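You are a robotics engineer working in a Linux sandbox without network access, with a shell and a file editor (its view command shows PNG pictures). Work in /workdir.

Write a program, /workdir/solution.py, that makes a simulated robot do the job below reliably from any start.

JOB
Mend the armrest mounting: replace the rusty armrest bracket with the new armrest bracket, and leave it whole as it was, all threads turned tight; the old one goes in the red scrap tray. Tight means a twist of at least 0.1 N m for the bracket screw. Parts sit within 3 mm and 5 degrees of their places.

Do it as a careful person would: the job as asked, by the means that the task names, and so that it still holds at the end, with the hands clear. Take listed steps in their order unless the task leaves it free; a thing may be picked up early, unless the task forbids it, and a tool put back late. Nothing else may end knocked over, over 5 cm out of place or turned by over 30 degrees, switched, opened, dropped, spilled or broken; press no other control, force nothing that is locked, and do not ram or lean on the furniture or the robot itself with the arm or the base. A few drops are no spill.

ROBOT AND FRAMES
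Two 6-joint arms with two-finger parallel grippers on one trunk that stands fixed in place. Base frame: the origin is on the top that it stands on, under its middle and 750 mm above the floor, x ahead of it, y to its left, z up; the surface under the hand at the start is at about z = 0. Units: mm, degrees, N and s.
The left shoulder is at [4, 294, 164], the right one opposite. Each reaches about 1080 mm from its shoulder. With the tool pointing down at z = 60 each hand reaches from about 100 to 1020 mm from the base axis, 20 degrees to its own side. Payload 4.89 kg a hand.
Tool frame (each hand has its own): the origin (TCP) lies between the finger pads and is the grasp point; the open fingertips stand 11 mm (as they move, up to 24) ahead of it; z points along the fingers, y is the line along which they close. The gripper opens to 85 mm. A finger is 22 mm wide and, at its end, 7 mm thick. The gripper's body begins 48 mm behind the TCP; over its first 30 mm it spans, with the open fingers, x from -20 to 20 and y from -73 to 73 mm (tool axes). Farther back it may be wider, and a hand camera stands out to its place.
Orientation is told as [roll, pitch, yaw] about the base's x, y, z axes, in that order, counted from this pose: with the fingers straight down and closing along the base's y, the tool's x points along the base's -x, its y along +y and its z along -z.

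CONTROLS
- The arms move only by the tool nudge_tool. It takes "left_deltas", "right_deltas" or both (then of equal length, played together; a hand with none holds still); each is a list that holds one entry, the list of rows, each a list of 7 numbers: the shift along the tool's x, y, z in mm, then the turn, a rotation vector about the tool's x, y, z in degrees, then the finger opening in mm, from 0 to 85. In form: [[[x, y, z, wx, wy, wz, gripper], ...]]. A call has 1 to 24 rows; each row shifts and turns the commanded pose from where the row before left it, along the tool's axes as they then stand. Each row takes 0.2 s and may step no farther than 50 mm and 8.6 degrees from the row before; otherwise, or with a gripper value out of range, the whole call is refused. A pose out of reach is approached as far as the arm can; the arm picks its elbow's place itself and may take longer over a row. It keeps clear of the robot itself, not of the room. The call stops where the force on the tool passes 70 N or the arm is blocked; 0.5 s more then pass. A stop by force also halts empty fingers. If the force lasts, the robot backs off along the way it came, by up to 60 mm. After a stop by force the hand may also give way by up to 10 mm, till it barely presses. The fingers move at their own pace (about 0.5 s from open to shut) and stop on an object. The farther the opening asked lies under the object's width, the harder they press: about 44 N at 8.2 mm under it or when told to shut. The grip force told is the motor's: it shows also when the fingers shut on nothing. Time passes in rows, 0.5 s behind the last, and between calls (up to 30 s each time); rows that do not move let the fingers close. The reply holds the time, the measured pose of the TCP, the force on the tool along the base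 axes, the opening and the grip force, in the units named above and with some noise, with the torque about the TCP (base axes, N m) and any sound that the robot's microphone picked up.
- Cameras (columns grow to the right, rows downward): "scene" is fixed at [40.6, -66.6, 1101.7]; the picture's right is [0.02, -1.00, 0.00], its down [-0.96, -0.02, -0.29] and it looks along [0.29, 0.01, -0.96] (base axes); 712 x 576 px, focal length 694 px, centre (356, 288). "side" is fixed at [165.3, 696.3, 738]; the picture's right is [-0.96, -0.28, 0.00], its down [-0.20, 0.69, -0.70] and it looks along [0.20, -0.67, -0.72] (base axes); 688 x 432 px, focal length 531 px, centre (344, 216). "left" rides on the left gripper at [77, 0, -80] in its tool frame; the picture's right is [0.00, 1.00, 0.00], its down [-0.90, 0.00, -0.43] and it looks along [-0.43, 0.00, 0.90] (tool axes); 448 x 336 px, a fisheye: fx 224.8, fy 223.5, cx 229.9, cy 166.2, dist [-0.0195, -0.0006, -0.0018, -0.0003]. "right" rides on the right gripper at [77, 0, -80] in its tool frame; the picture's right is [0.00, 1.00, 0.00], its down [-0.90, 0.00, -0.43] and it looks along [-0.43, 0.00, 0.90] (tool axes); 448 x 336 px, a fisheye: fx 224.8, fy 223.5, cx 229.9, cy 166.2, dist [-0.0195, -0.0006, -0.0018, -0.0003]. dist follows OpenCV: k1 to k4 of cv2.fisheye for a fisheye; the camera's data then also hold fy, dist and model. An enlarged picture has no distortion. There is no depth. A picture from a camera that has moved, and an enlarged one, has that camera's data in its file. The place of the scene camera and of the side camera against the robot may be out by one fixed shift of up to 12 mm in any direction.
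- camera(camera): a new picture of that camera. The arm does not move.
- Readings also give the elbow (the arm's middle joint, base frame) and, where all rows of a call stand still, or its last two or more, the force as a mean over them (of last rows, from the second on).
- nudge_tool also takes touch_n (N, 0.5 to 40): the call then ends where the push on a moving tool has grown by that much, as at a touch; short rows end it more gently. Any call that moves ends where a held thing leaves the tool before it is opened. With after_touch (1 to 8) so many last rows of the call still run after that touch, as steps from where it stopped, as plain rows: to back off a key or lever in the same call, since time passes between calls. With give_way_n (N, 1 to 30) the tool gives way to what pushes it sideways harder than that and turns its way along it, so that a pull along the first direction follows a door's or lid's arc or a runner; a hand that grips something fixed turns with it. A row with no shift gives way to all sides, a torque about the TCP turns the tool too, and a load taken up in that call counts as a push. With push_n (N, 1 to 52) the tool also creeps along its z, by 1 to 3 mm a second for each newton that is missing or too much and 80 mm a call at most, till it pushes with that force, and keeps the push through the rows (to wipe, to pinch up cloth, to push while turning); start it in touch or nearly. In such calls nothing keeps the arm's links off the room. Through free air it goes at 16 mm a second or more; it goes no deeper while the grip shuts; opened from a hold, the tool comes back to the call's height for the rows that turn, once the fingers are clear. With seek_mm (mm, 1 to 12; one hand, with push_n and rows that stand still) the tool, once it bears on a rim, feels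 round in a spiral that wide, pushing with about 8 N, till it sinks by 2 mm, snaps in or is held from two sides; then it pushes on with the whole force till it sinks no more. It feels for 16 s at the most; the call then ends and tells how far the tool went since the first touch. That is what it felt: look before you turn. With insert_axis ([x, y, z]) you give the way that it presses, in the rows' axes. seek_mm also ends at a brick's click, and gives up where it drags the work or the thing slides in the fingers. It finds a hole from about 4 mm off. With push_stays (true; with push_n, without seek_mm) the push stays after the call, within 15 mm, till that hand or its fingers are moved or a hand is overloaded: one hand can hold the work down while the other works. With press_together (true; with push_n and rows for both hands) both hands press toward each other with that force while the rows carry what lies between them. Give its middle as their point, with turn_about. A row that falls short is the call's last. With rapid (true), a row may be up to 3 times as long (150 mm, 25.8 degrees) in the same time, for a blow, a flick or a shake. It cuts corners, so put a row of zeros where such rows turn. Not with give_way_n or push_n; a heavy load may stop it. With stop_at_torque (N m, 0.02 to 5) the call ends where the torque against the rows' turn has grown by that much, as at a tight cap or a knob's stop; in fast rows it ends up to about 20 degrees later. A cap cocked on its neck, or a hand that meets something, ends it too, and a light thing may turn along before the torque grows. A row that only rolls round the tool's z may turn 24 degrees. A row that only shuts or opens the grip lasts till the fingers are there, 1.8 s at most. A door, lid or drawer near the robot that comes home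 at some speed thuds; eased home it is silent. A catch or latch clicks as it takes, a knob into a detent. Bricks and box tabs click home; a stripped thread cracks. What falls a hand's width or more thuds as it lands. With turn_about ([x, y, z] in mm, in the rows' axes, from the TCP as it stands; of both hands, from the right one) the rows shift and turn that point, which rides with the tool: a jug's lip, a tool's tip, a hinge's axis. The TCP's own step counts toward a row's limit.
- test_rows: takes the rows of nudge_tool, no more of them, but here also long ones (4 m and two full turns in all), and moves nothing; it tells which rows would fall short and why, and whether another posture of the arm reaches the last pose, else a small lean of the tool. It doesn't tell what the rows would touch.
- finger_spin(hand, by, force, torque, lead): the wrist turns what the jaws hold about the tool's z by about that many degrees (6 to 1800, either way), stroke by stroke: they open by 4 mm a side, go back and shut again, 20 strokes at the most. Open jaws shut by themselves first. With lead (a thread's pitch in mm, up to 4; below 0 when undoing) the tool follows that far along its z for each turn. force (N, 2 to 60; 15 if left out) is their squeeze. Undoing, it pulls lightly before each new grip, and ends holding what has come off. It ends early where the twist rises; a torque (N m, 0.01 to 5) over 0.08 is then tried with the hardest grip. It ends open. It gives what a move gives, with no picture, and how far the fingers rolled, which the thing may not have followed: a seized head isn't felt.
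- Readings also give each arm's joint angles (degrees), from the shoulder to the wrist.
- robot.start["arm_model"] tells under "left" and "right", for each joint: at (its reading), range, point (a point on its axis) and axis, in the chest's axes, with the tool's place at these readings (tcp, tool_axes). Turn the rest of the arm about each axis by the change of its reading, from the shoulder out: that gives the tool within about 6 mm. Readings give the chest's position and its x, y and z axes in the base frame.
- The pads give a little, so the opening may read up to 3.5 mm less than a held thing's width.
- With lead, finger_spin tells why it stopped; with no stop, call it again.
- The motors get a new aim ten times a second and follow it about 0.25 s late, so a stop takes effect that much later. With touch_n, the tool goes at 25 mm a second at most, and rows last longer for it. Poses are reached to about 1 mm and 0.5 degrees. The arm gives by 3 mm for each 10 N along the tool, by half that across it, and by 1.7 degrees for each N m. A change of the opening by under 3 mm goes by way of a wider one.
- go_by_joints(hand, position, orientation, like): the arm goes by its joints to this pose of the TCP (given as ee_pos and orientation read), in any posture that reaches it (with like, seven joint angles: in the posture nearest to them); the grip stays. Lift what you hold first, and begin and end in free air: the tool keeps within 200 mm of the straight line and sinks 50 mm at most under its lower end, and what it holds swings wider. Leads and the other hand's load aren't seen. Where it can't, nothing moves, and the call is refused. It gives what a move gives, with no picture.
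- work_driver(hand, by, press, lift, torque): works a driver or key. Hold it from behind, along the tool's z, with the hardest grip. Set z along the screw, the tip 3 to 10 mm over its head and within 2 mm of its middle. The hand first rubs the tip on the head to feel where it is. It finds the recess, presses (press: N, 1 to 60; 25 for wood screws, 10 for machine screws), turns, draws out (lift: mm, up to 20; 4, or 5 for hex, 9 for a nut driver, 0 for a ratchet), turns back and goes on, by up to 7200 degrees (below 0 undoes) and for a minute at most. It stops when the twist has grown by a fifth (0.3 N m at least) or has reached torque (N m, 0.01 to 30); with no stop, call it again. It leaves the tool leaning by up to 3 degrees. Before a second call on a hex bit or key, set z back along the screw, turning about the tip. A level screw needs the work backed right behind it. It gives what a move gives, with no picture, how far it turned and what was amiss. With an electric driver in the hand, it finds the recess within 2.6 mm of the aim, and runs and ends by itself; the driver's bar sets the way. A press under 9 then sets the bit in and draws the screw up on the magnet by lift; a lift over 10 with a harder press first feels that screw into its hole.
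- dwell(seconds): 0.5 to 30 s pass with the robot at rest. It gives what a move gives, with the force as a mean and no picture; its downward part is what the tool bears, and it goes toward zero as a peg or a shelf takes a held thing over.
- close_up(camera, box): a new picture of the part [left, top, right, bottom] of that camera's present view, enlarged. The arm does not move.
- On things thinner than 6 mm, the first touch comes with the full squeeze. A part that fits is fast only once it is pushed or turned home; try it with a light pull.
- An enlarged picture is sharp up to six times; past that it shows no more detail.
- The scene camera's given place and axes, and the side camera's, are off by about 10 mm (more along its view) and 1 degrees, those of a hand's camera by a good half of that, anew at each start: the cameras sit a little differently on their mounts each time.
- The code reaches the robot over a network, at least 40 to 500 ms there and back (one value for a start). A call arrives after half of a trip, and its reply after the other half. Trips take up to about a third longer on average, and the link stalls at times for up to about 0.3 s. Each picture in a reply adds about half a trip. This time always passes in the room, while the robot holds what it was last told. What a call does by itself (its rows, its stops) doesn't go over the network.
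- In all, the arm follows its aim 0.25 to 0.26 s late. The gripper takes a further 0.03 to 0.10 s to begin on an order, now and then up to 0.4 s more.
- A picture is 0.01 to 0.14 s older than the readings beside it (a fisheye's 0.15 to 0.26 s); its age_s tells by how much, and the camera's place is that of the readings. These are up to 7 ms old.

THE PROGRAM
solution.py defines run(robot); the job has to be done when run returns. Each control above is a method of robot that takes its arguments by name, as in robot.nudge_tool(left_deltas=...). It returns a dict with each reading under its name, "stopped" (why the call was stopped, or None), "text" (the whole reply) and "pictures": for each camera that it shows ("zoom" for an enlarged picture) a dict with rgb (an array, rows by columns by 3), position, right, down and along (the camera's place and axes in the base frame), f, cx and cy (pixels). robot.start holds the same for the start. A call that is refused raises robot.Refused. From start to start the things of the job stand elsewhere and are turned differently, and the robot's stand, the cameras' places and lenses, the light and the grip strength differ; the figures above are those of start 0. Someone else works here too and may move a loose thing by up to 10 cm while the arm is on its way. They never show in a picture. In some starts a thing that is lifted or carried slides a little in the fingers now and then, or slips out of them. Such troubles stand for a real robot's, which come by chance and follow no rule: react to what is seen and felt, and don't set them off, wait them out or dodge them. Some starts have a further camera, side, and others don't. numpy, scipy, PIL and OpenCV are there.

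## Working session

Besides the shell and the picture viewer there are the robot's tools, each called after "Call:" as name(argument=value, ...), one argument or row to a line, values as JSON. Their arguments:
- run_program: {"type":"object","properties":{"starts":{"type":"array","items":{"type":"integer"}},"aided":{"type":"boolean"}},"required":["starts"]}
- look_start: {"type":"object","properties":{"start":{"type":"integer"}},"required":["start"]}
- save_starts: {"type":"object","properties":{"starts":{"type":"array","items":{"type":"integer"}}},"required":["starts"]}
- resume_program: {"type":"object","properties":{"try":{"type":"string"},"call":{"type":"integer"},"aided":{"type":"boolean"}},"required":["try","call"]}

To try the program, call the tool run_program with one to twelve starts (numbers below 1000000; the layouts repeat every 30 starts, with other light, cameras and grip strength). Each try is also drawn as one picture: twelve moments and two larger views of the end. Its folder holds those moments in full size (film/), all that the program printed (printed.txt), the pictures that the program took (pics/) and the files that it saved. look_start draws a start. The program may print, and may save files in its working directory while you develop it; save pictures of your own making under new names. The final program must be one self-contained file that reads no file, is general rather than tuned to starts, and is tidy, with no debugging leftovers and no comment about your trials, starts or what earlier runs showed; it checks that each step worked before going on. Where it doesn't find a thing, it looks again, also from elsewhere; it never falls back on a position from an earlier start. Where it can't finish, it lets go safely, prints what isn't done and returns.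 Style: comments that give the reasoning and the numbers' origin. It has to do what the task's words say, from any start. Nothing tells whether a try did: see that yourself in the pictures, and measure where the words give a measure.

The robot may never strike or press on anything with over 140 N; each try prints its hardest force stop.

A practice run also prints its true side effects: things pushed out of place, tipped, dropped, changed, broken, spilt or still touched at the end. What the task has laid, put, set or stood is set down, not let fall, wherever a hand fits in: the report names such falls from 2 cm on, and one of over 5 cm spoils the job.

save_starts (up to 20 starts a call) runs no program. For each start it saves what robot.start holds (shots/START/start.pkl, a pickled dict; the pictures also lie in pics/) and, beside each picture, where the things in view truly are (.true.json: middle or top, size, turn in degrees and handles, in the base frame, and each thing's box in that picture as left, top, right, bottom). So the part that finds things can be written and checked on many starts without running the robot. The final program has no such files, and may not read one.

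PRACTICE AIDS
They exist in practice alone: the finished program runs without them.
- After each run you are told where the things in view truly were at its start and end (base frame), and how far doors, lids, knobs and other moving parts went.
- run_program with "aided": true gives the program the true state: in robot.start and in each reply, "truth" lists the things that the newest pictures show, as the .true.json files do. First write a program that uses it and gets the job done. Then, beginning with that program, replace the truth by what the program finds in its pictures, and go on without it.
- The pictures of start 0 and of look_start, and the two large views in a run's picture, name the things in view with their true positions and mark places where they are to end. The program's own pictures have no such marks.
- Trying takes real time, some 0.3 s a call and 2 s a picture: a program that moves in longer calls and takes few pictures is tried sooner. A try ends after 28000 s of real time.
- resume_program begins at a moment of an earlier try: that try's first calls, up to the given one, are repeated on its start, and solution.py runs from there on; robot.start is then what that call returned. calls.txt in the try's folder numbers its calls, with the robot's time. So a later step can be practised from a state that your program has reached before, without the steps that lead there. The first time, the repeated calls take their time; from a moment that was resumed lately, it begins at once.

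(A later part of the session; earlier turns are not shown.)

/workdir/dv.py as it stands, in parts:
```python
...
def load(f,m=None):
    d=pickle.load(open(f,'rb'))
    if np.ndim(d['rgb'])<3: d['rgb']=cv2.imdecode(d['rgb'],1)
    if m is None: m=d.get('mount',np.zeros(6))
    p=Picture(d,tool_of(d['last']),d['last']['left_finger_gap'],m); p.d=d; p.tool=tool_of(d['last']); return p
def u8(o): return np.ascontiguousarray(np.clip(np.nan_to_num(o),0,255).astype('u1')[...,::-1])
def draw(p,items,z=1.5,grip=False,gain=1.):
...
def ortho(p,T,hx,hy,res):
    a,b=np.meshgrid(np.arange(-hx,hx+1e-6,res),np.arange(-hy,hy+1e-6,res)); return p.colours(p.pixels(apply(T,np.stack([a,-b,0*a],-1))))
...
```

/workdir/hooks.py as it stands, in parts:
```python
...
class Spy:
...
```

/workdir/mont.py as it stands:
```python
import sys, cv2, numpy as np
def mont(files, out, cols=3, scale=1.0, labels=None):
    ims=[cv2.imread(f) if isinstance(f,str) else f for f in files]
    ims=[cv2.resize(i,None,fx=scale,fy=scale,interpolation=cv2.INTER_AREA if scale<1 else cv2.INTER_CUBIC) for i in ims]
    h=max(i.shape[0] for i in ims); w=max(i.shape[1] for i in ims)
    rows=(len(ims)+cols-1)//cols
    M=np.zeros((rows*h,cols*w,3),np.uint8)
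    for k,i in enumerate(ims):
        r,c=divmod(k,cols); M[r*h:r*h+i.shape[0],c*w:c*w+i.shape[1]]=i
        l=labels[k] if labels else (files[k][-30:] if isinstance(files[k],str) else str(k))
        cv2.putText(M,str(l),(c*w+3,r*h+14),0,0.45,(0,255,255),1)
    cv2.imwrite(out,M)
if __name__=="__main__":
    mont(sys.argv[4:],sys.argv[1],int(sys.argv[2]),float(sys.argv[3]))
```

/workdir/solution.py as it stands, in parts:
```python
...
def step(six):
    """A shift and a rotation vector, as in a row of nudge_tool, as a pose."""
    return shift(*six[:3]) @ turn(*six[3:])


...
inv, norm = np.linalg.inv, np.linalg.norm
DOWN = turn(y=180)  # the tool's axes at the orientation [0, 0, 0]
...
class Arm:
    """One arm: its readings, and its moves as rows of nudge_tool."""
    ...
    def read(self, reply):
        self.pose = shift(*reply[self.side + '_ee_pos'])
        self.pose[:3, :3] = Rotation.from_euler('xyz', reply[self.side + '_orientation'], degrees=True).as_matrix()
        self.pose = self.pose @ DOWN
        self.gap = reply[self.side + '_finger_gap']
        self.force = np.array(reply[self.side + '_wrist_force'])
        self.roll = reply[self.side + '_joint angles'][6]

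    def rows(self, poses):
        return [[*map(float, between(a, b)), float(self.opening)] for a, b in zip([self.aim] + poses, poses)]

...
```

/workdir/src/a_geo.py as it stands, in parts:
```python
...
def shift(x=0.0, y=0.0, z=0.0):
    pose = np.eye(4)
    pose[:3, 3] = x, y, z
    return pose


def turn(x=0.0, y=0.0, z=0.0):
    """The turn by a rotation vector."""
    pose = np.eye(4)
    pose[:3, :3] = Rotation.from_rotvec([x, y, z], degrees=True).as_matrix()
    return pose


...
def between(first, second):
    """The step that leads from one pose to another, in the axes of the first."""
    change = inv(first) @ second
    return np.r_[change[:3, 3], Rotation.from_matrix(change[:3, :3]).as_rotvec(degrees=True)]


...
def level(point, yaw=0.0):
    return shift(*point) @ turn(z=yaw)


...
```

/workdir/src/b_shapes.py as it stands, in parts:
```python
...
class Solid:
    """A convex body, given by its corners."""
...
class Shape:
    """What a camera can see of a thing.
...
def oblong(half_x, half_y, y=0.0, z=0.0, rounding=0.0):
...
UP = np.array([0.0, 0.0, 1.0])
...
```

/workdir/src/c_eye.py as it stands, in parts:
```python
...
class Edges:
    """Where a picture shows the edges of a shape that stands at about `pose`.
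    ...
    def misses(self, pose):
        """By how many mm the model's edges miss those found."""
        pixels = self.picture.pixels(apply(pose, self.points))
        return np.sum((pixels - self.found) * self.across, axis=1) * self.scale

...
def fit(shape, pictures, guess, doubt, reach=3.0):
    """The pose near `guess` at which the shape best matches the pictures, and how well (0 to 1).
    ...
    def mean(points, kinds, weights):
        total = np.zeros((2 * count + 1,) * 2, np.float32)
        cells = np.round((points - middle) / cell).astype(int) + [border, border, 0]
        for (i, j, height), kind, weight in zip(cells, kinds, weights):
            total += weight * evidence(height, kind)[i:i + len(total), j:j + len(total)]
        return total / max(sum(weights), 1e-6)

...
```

View /workdir/v/a.png

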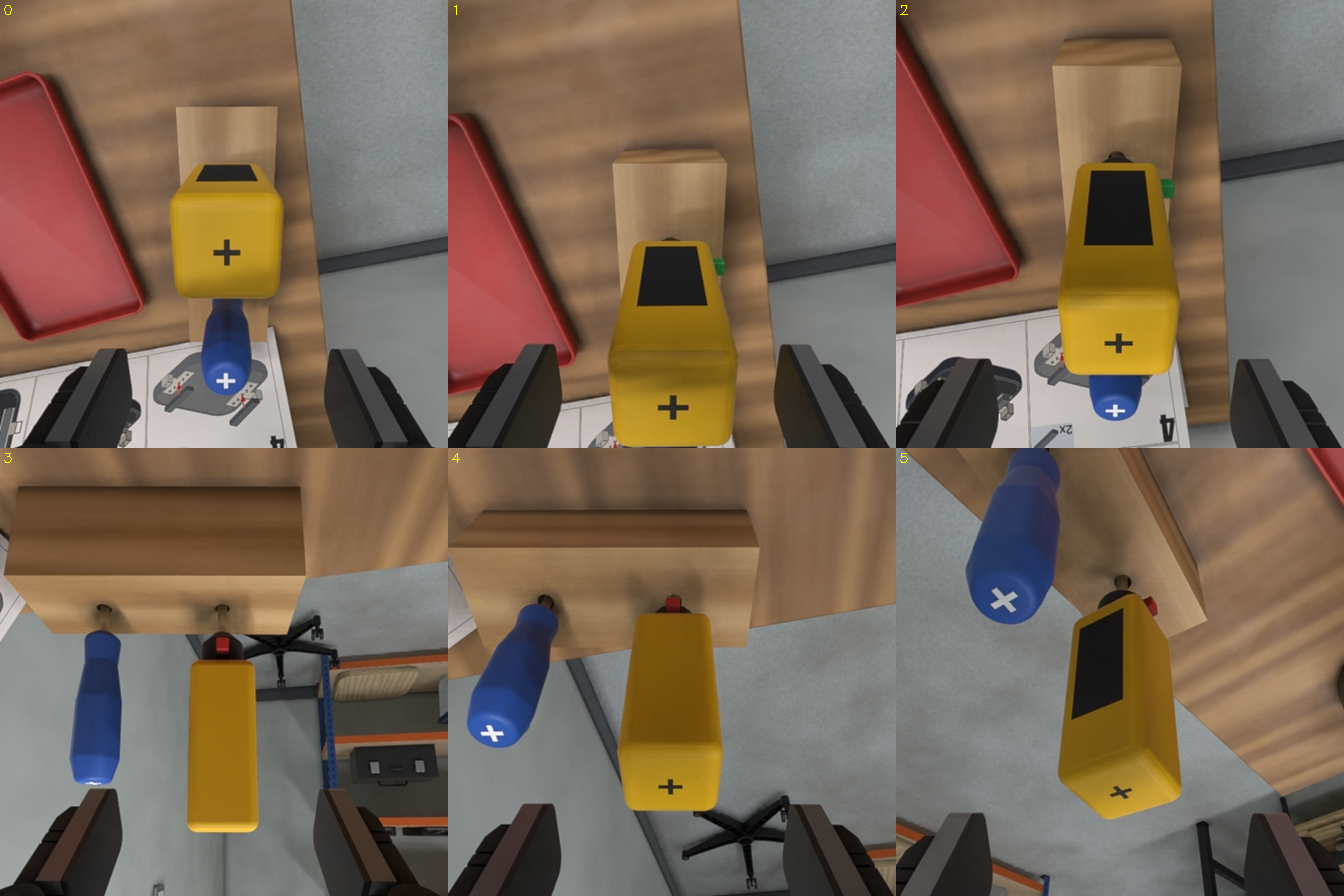

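```bash
cd /workdir; cat > t9.py <<'E'
from dv import *
def driver(w=21,r=4,L=108,pw=13.3,z1=-32,z2=-99,px=21.1,top=0,cz=0.1):
    rings=[(r*(1-np.sin(a)),r*(1-np.cos(a))) for a in np.radians([0,30,60,90])]
    body=Solid(np.vstack([oblong(w-k,w-k,z=z,rounding=max(r-k,.01)) for k,d in rings for z in (top-d,d-L)]))
    cross=np.array([(5,1,0),(1,1,0),(1,5,0),(-1,5,0),(-1,1,0),(-5,1,0),(-5,-1,0),(-1,-1,0),(-1,-5,0),(1,-5,0),(1,-1,0),(5,-1,0)],float)
    patch=np.array([(-px,pw,z1),(-px,-pw,z1),(-px,-pw,z2),(-px,pw,z2)],float)
    return Shape([body],marks=[(cross+[0,0,top+cz],UP),(patch,np.array([-1.,0,0])),(patch*[-1,1,1],np.array([1.,0,0]))],spacing=3)
P=[load('runs/022_start4/p%03d.pkl'%k) for k in range(10,16)]; K=level([340.6,545.5,226],-11)
def ev(par,show=False):
    sh=driver(**par); T,q=fit(sh,P,K,[1,1,0,.3,.3,1],2.5); E=[Edges(p,sh,T,.8) for p in P]
    if show: print(between(K,T),q); mont([draw(p,[(sh,T)],1) for p in P],'v/a.png',3,1)
    return np.mean([np.sum(e.weight*e.clear*np.exp(-(e.misses(T)/.35)**2))/e.weight.sum() for e in E]),T
par=dict(w=21,r=4,L=108,pw=13.3,z1=-32,z2=-99,px=21.1,top=0,cz=.1)
for it in range(3):
  for k,st in (('L',2),('top',.7),('w',.3),('r',1),('z1',1),('z2',1),('pw',.15),('px',.25)):
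    vs=[par[k]+st*j/(1+it) for j in (-2,-1,0,1,2)]; r=[ev({**par,k:v})[0] for v in vs]; par[k]=round(vs[int(np.argmax(r))],2)
  print(par,max(r))
q,T=ev(par,True)
a=u8(ortho(P[3],T@shift(0,0,-130)@turn(x=90),30,45,.15)); b=u8(ortho(P[2],T@shift(0,0,-130)@turn(z=-90)@turn(x=90),45,45,.15)); c=u8(ortho(P[4],T@shift(0,0,-156),15,45,.15))
cv2.imwrite('v/b.png',np.hstack([a,b,c]))
E
time python3 t9.py | cut -c1-260
```

```text
{'w': 20.4, 'r': 4.0, 'L': 104.0, 'pw': 13.0, 'z1': -30.0, 'z2': -101.0, 'px': 21.1, 'top': 0.0, 'cz': 0.1} 0.677652328400225
{'w': 20.4, 'r': 4.0, 'L': 104.0, 'pw': 12.85, 'z1': -30.0, 'z2': -102.0, 'px': 21.1, 'top': 0.35, 'cz': 0.1} 0.7401577301665165
{'w': 20.4, 'r': 4.33, 'L': 104.67, 'pw': 12.85, 'z1': -30.0, 'z2': -102.0, 'px': 21.1, 'top': 0.35, 'cz': 0.1} 0.749844475871047
[ 0.51 -0.09  0.   -0.36  0.11 -0.6 ] 0.8908806944220531
real	0m16.320s
user	0m16.280s
sys	0m0.139s
```

View /workdir/v/b.png

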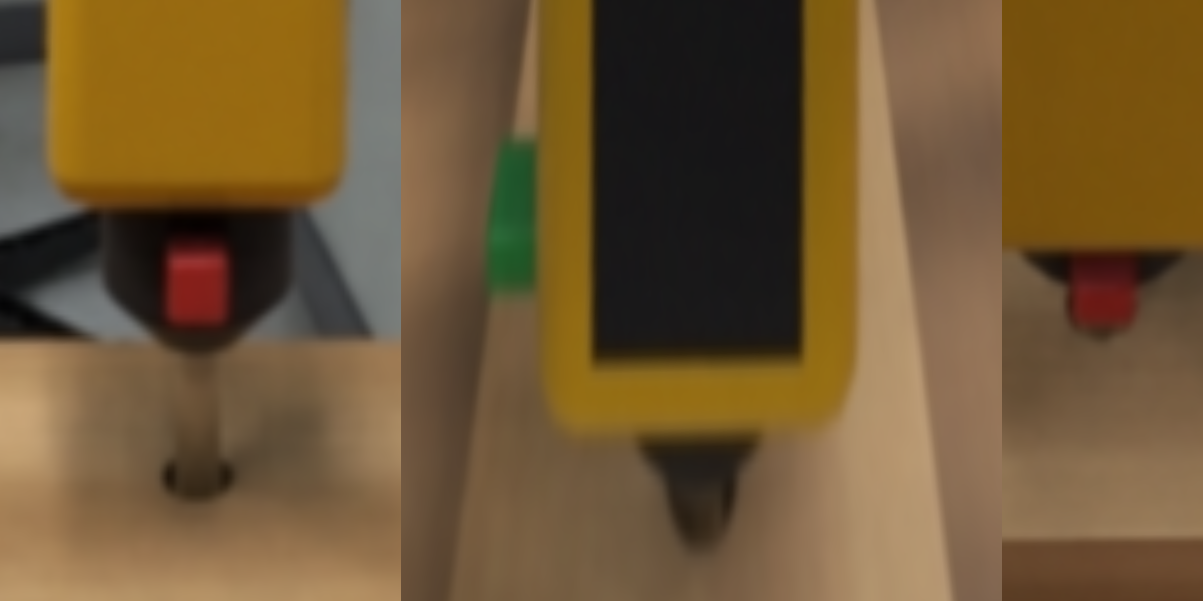

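```bash
cd /workdir; sed -i 's/^par=dict(.*/par=dict(w=20.5,r=4,L=110,pw=12.85,z1=-30,z2=-102,px=21.1,top=0,cz=.1)/; s/(.L.,2),/("L",1),/; s/^  print(par,max(r))/  print(par,max(r))/' t9.py; python3 t9.py
```

```text
{'w': 20.5, 'r': 5.0, 'L': 108.0, 'pw': 12.85, 'z1': -30.0, 'z2': -102.0, 'px': 21.1, 'top': 0.0, 'cz': 0.1} 0.7381930737596623
{'w': 20.65, 'r': 5.5, 'L': 108.0, 'pw': 12.85, 'z1': -30.0, 'z2': -102.0, 'px': 21.1, 'top': 0.35, 'cz': 0.1} 0.7758359629821946
{'w': 20.65, 'r': 5.5, 'L': 108.33, 'pw': 12.8, 'z1': -30.0, 'z2': -102.0, 'px': 21.1, 'top': 0.35, 'cz': 0.1} 0.7777098260930448
[ 0.51 -0.06  0.   -0.38  0.1  -0.6 ] 0.942587336434136
```

View /workdir/v/a.png

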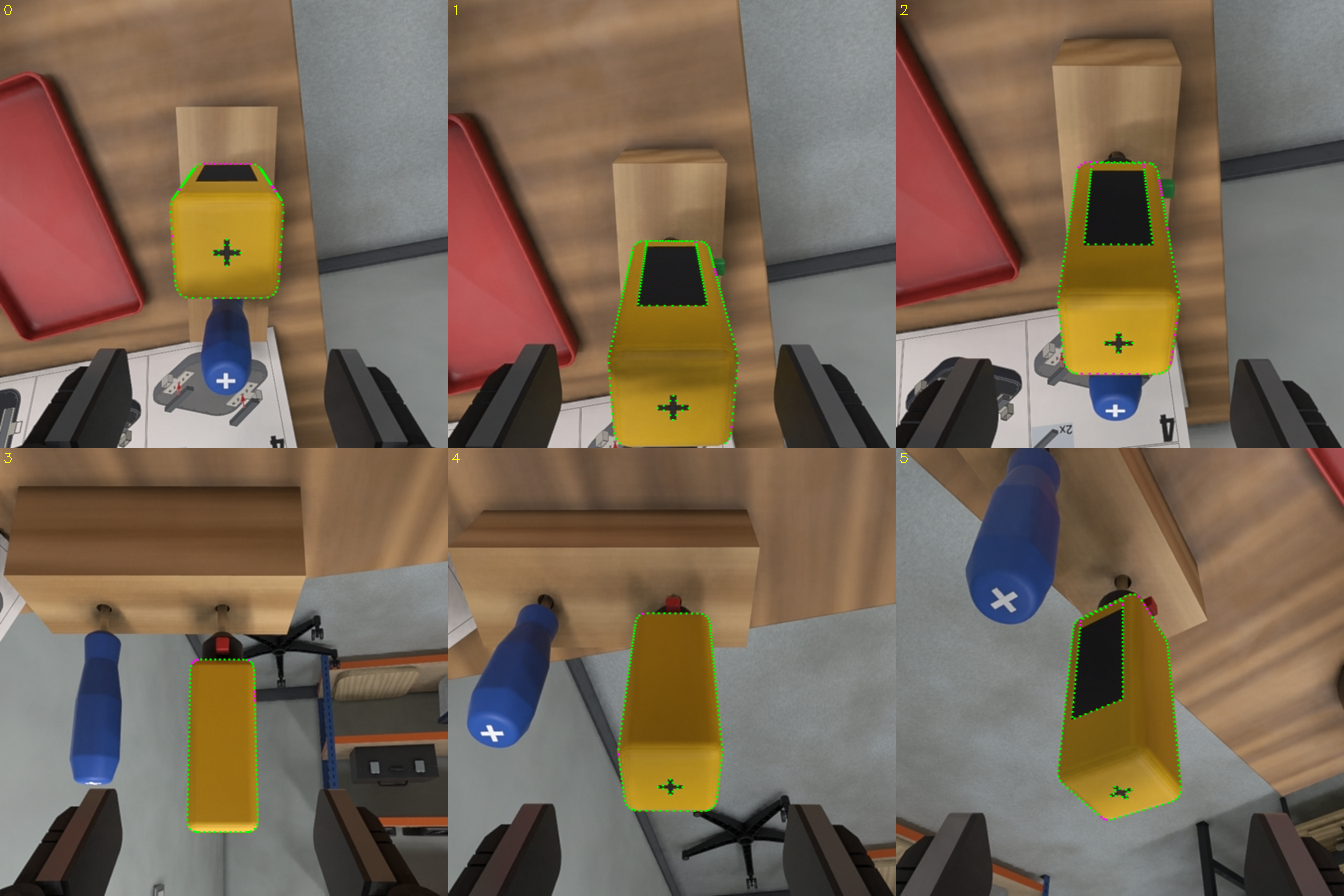

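```bash
cd /workdir; cat > x2.py <<'E'
def run(robot):
    robot=Spy(robot); A=Arm(robot,'left')
    def go(goal,pace,still,n=3):
        c=between(A.aim,goal); k=int(max(norm(c[:3])/pace,norm(c[3:])/7.5))+1
        path=[A.aim@step(c*(i+1)/k) for i in range(k)]+[goal]*still; o=[]
        for j in range(n):
            r=robot.nudge_tool(left_deltas=[A.rows(path)]); A.read(r); A.aim=goal; path=[goal]; e=between(goal,A.pose); o.append('%s %.1f'%(e[:3],norm(e[3:])))
        print(pace,still,k,*o)
    G=[level([400,100,430])@DOWN,level([400,100,200])@DOWN,level([400,-100,200],60)@DOWN,level([400,-100,330],60)@DOWN,level([330,300,330])@DOWN]
    for pace,still in ((45,0),(45,2),(25,0)):
        for g in G: go(g,pace,still)
E
cat src/[a-d]_*.py hooks.py x2.py > solution.py
```

```text
(no output)
```

Call:
run_program(
  starts=[4],
  aided=true,
)

```text
start 4: the program ran to its end; ended at 64 s after 45 calls; force stops 0; side effects: none; picture: runs/023_start4/film.png
truly, at the start (base frame, mm): armrest bracket middle [323.0, 178.0, 37.0], turned -82.0 degrees; armrest bracket middle [405.0, -330.0, 79.0], turned 90.0 degrees; screw cover middle [405.0, 5.0, 84.0], turned -90.0 degrees; screw cover middle [405.0, -305.0, 84.0], turned -90.0 degrees; rusty armrest bracket middle [405.0, 30.0, 79.0], turned -90.0 degrees; scrap top [349.0, 358.0, 4.0], turned -85.0 degrees; seat leaflet middle [606.0, 354.0, 133.0], turned -89.0 degrees; cross screwdriver middle [422.0, 529.0, 101.0], turned -11.0 degrees; typist seat middle [405.0, -150.0, 43.0], turned -90.0 degrees; electric cross screwdriver middle [340.0, 546.0, 159.0], turned -11.0 degrees; screw block middle [465.0, 190.0, 6.0], turned -90.0 degrees; way bar (green end pushed in: it drives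 in; red: o middle [341.0, 550.0, 108.0], slid to -5.0 (shut -5.0, open 5.0); tool block middle [382.0, 537.0, 35.0], turned -11.0 degrees; red scrap tray middle [349.0, 358.0, 13.0], turned -85.0 degrees; electric cross screwdriver shaft middle [340.0, 545.0, 55.0], turned to 0.0 degrees (shut 0.0, open 360.0)
truly, at the end (base frame, mm): armrest bracket middle [323.0, 178.0, 37.0], turned -82.0 degrees; armrest bracket middle [405.0, -330.0, 79.0], turned 90.0 degrees; screw cover middle [405.0, 5.0, 84.0], turned -90.0 degrees; screw cover middle [405.0, -305.0, 84.0], turned -90.0 degrees; rusty armrest bracket middle [405.0, 30.0, 79.0], turned -90.0 degrees; scrap top [349.0, 358.0, 4.0], turned -85.0 degrees; electric cross screwdriver middle [340.0, 546.0, 159.0], turned -11.0 degrees; cross screwdriver middle [422.0, 529.0, 101.0], turned -11.0 degrees; red scrap tray middle [349.0, 358.0, 13.0], turned -85.0 degrees; way bar (green end pushed in: it drives in; red: o middle [341.0, 550.0, 108.0], slid to -5.0 (shut -5.0, open 5.0); bracket rest middle [323.0, 178.0, 14.0], turned -82.0 degrees; typist seat middle [405.0, -150.0, 43.0], turned -90.0 degrees; electric cross screwdriver shaft middle [340.0, 545.0, 55.0], turned to 0.0 degrees (shut 0.0, open 360.0); screw block middle [465.0, 190.0, 6.0], turned -90.0 degrees; seat leaflet middle [606.0, 354.0, 133.0], turned -89.0 degrees; tool block middle [382.0, 537.0, 35.0], turned -11.0 degrees
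truly, parts that move: way bar (green end pushed in: it drives in; red: o slides from -5 (shut) to 5 (open) mm: -5 at the start, -5 to -5 on the way, -5 at the end; electric cross screwdriver shaft turns from 0 (shut) to 360 (open) degrees: 0 at the start, 0 to 0 on the way, 0 at the end
45 0 9 [ 0.2 -1.1  0.4] 0.1 [-0.3 -0.9  0.4] 0.0 [-0.3 -0.9  0.4] 0.0
45 0 6 [-3.5 -1.2  0.8] 0.1 [-3.4 -1.2  0.5] 0.0 [-3.4 -1.2  0.5] 0.0
45 0 8 [0.1 2.  0.5] 0.5 [0.1 1.9 0.5] 0.3 [-0.   2.   0.5] 0.3
45 0 3 [-0.5  0.4 -1.4] 0.3 [-0.4  0.2 -1. ] 0.3 [-0.4  0.2 -1. ] 0.3
45 0 10 [ 1.  -2.8  1.8] 0.6 [ 0.9 -3.   1.8] 0.2 [ 0.9 -3.   1.8] 0.2
45 2 6 [-0.1 -2.2  0.2] 0.1 [ 0.  -2.2  0.2] 0.1 [-0.1 -2.2  0.2] 0.1
45 2 6 [ 3.3 -3.3 -0.6] 0.1 [ 3.2 -3.3 -0.7] 0.1 [ 3.2 -3.3 -0.7] 0.1
45 2 8 [1.1 2.5 0.5] 0.2 [0.9 2.6 0.4] 0.3 [0.9 2.6 0.5] 0.3
45 2 3 [1.6 1.2 0. ] 0.2 [1.6 1.  0.2] 0.2 [1.6 1.  0.2] 0.2
45 2 10 [-1.6  1.6  1.1] 0.2 [-1.8  1.7  1. ] 0.1 [-1.8  1.7  1. ] 0.1
25 0 10 [-0.5  0.9  0. ] 0.1 [-0.6  1.2  0. ] 0.2 [-0.5  1.2  0. ] 0.1
25 0 10 [-0.2  2.1 -0.8] 0.2 [-0.2  2.1 -1.1] 0.2 [-0.2  2.1 -1. ] 0.1
25 0 9 [ 0.7 -0.3 -0.3] 0.2 [ 0.5 -0.3 -0.5] 0.2 [ 0.4 -0.2 -0.5] 0.2
25 0 6 [ 0.8 -1.  -2.7] 0.2 [ 0.7 -1.2 -2.4] 0.2 [ 0.7 -1.2 -2.4] 0.2
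25 0 17 [1.9 1.2 0.2] 0.2 [1.7 0.9 0.1] 0.3 [1.7 0.9 0.1] 0.3
```

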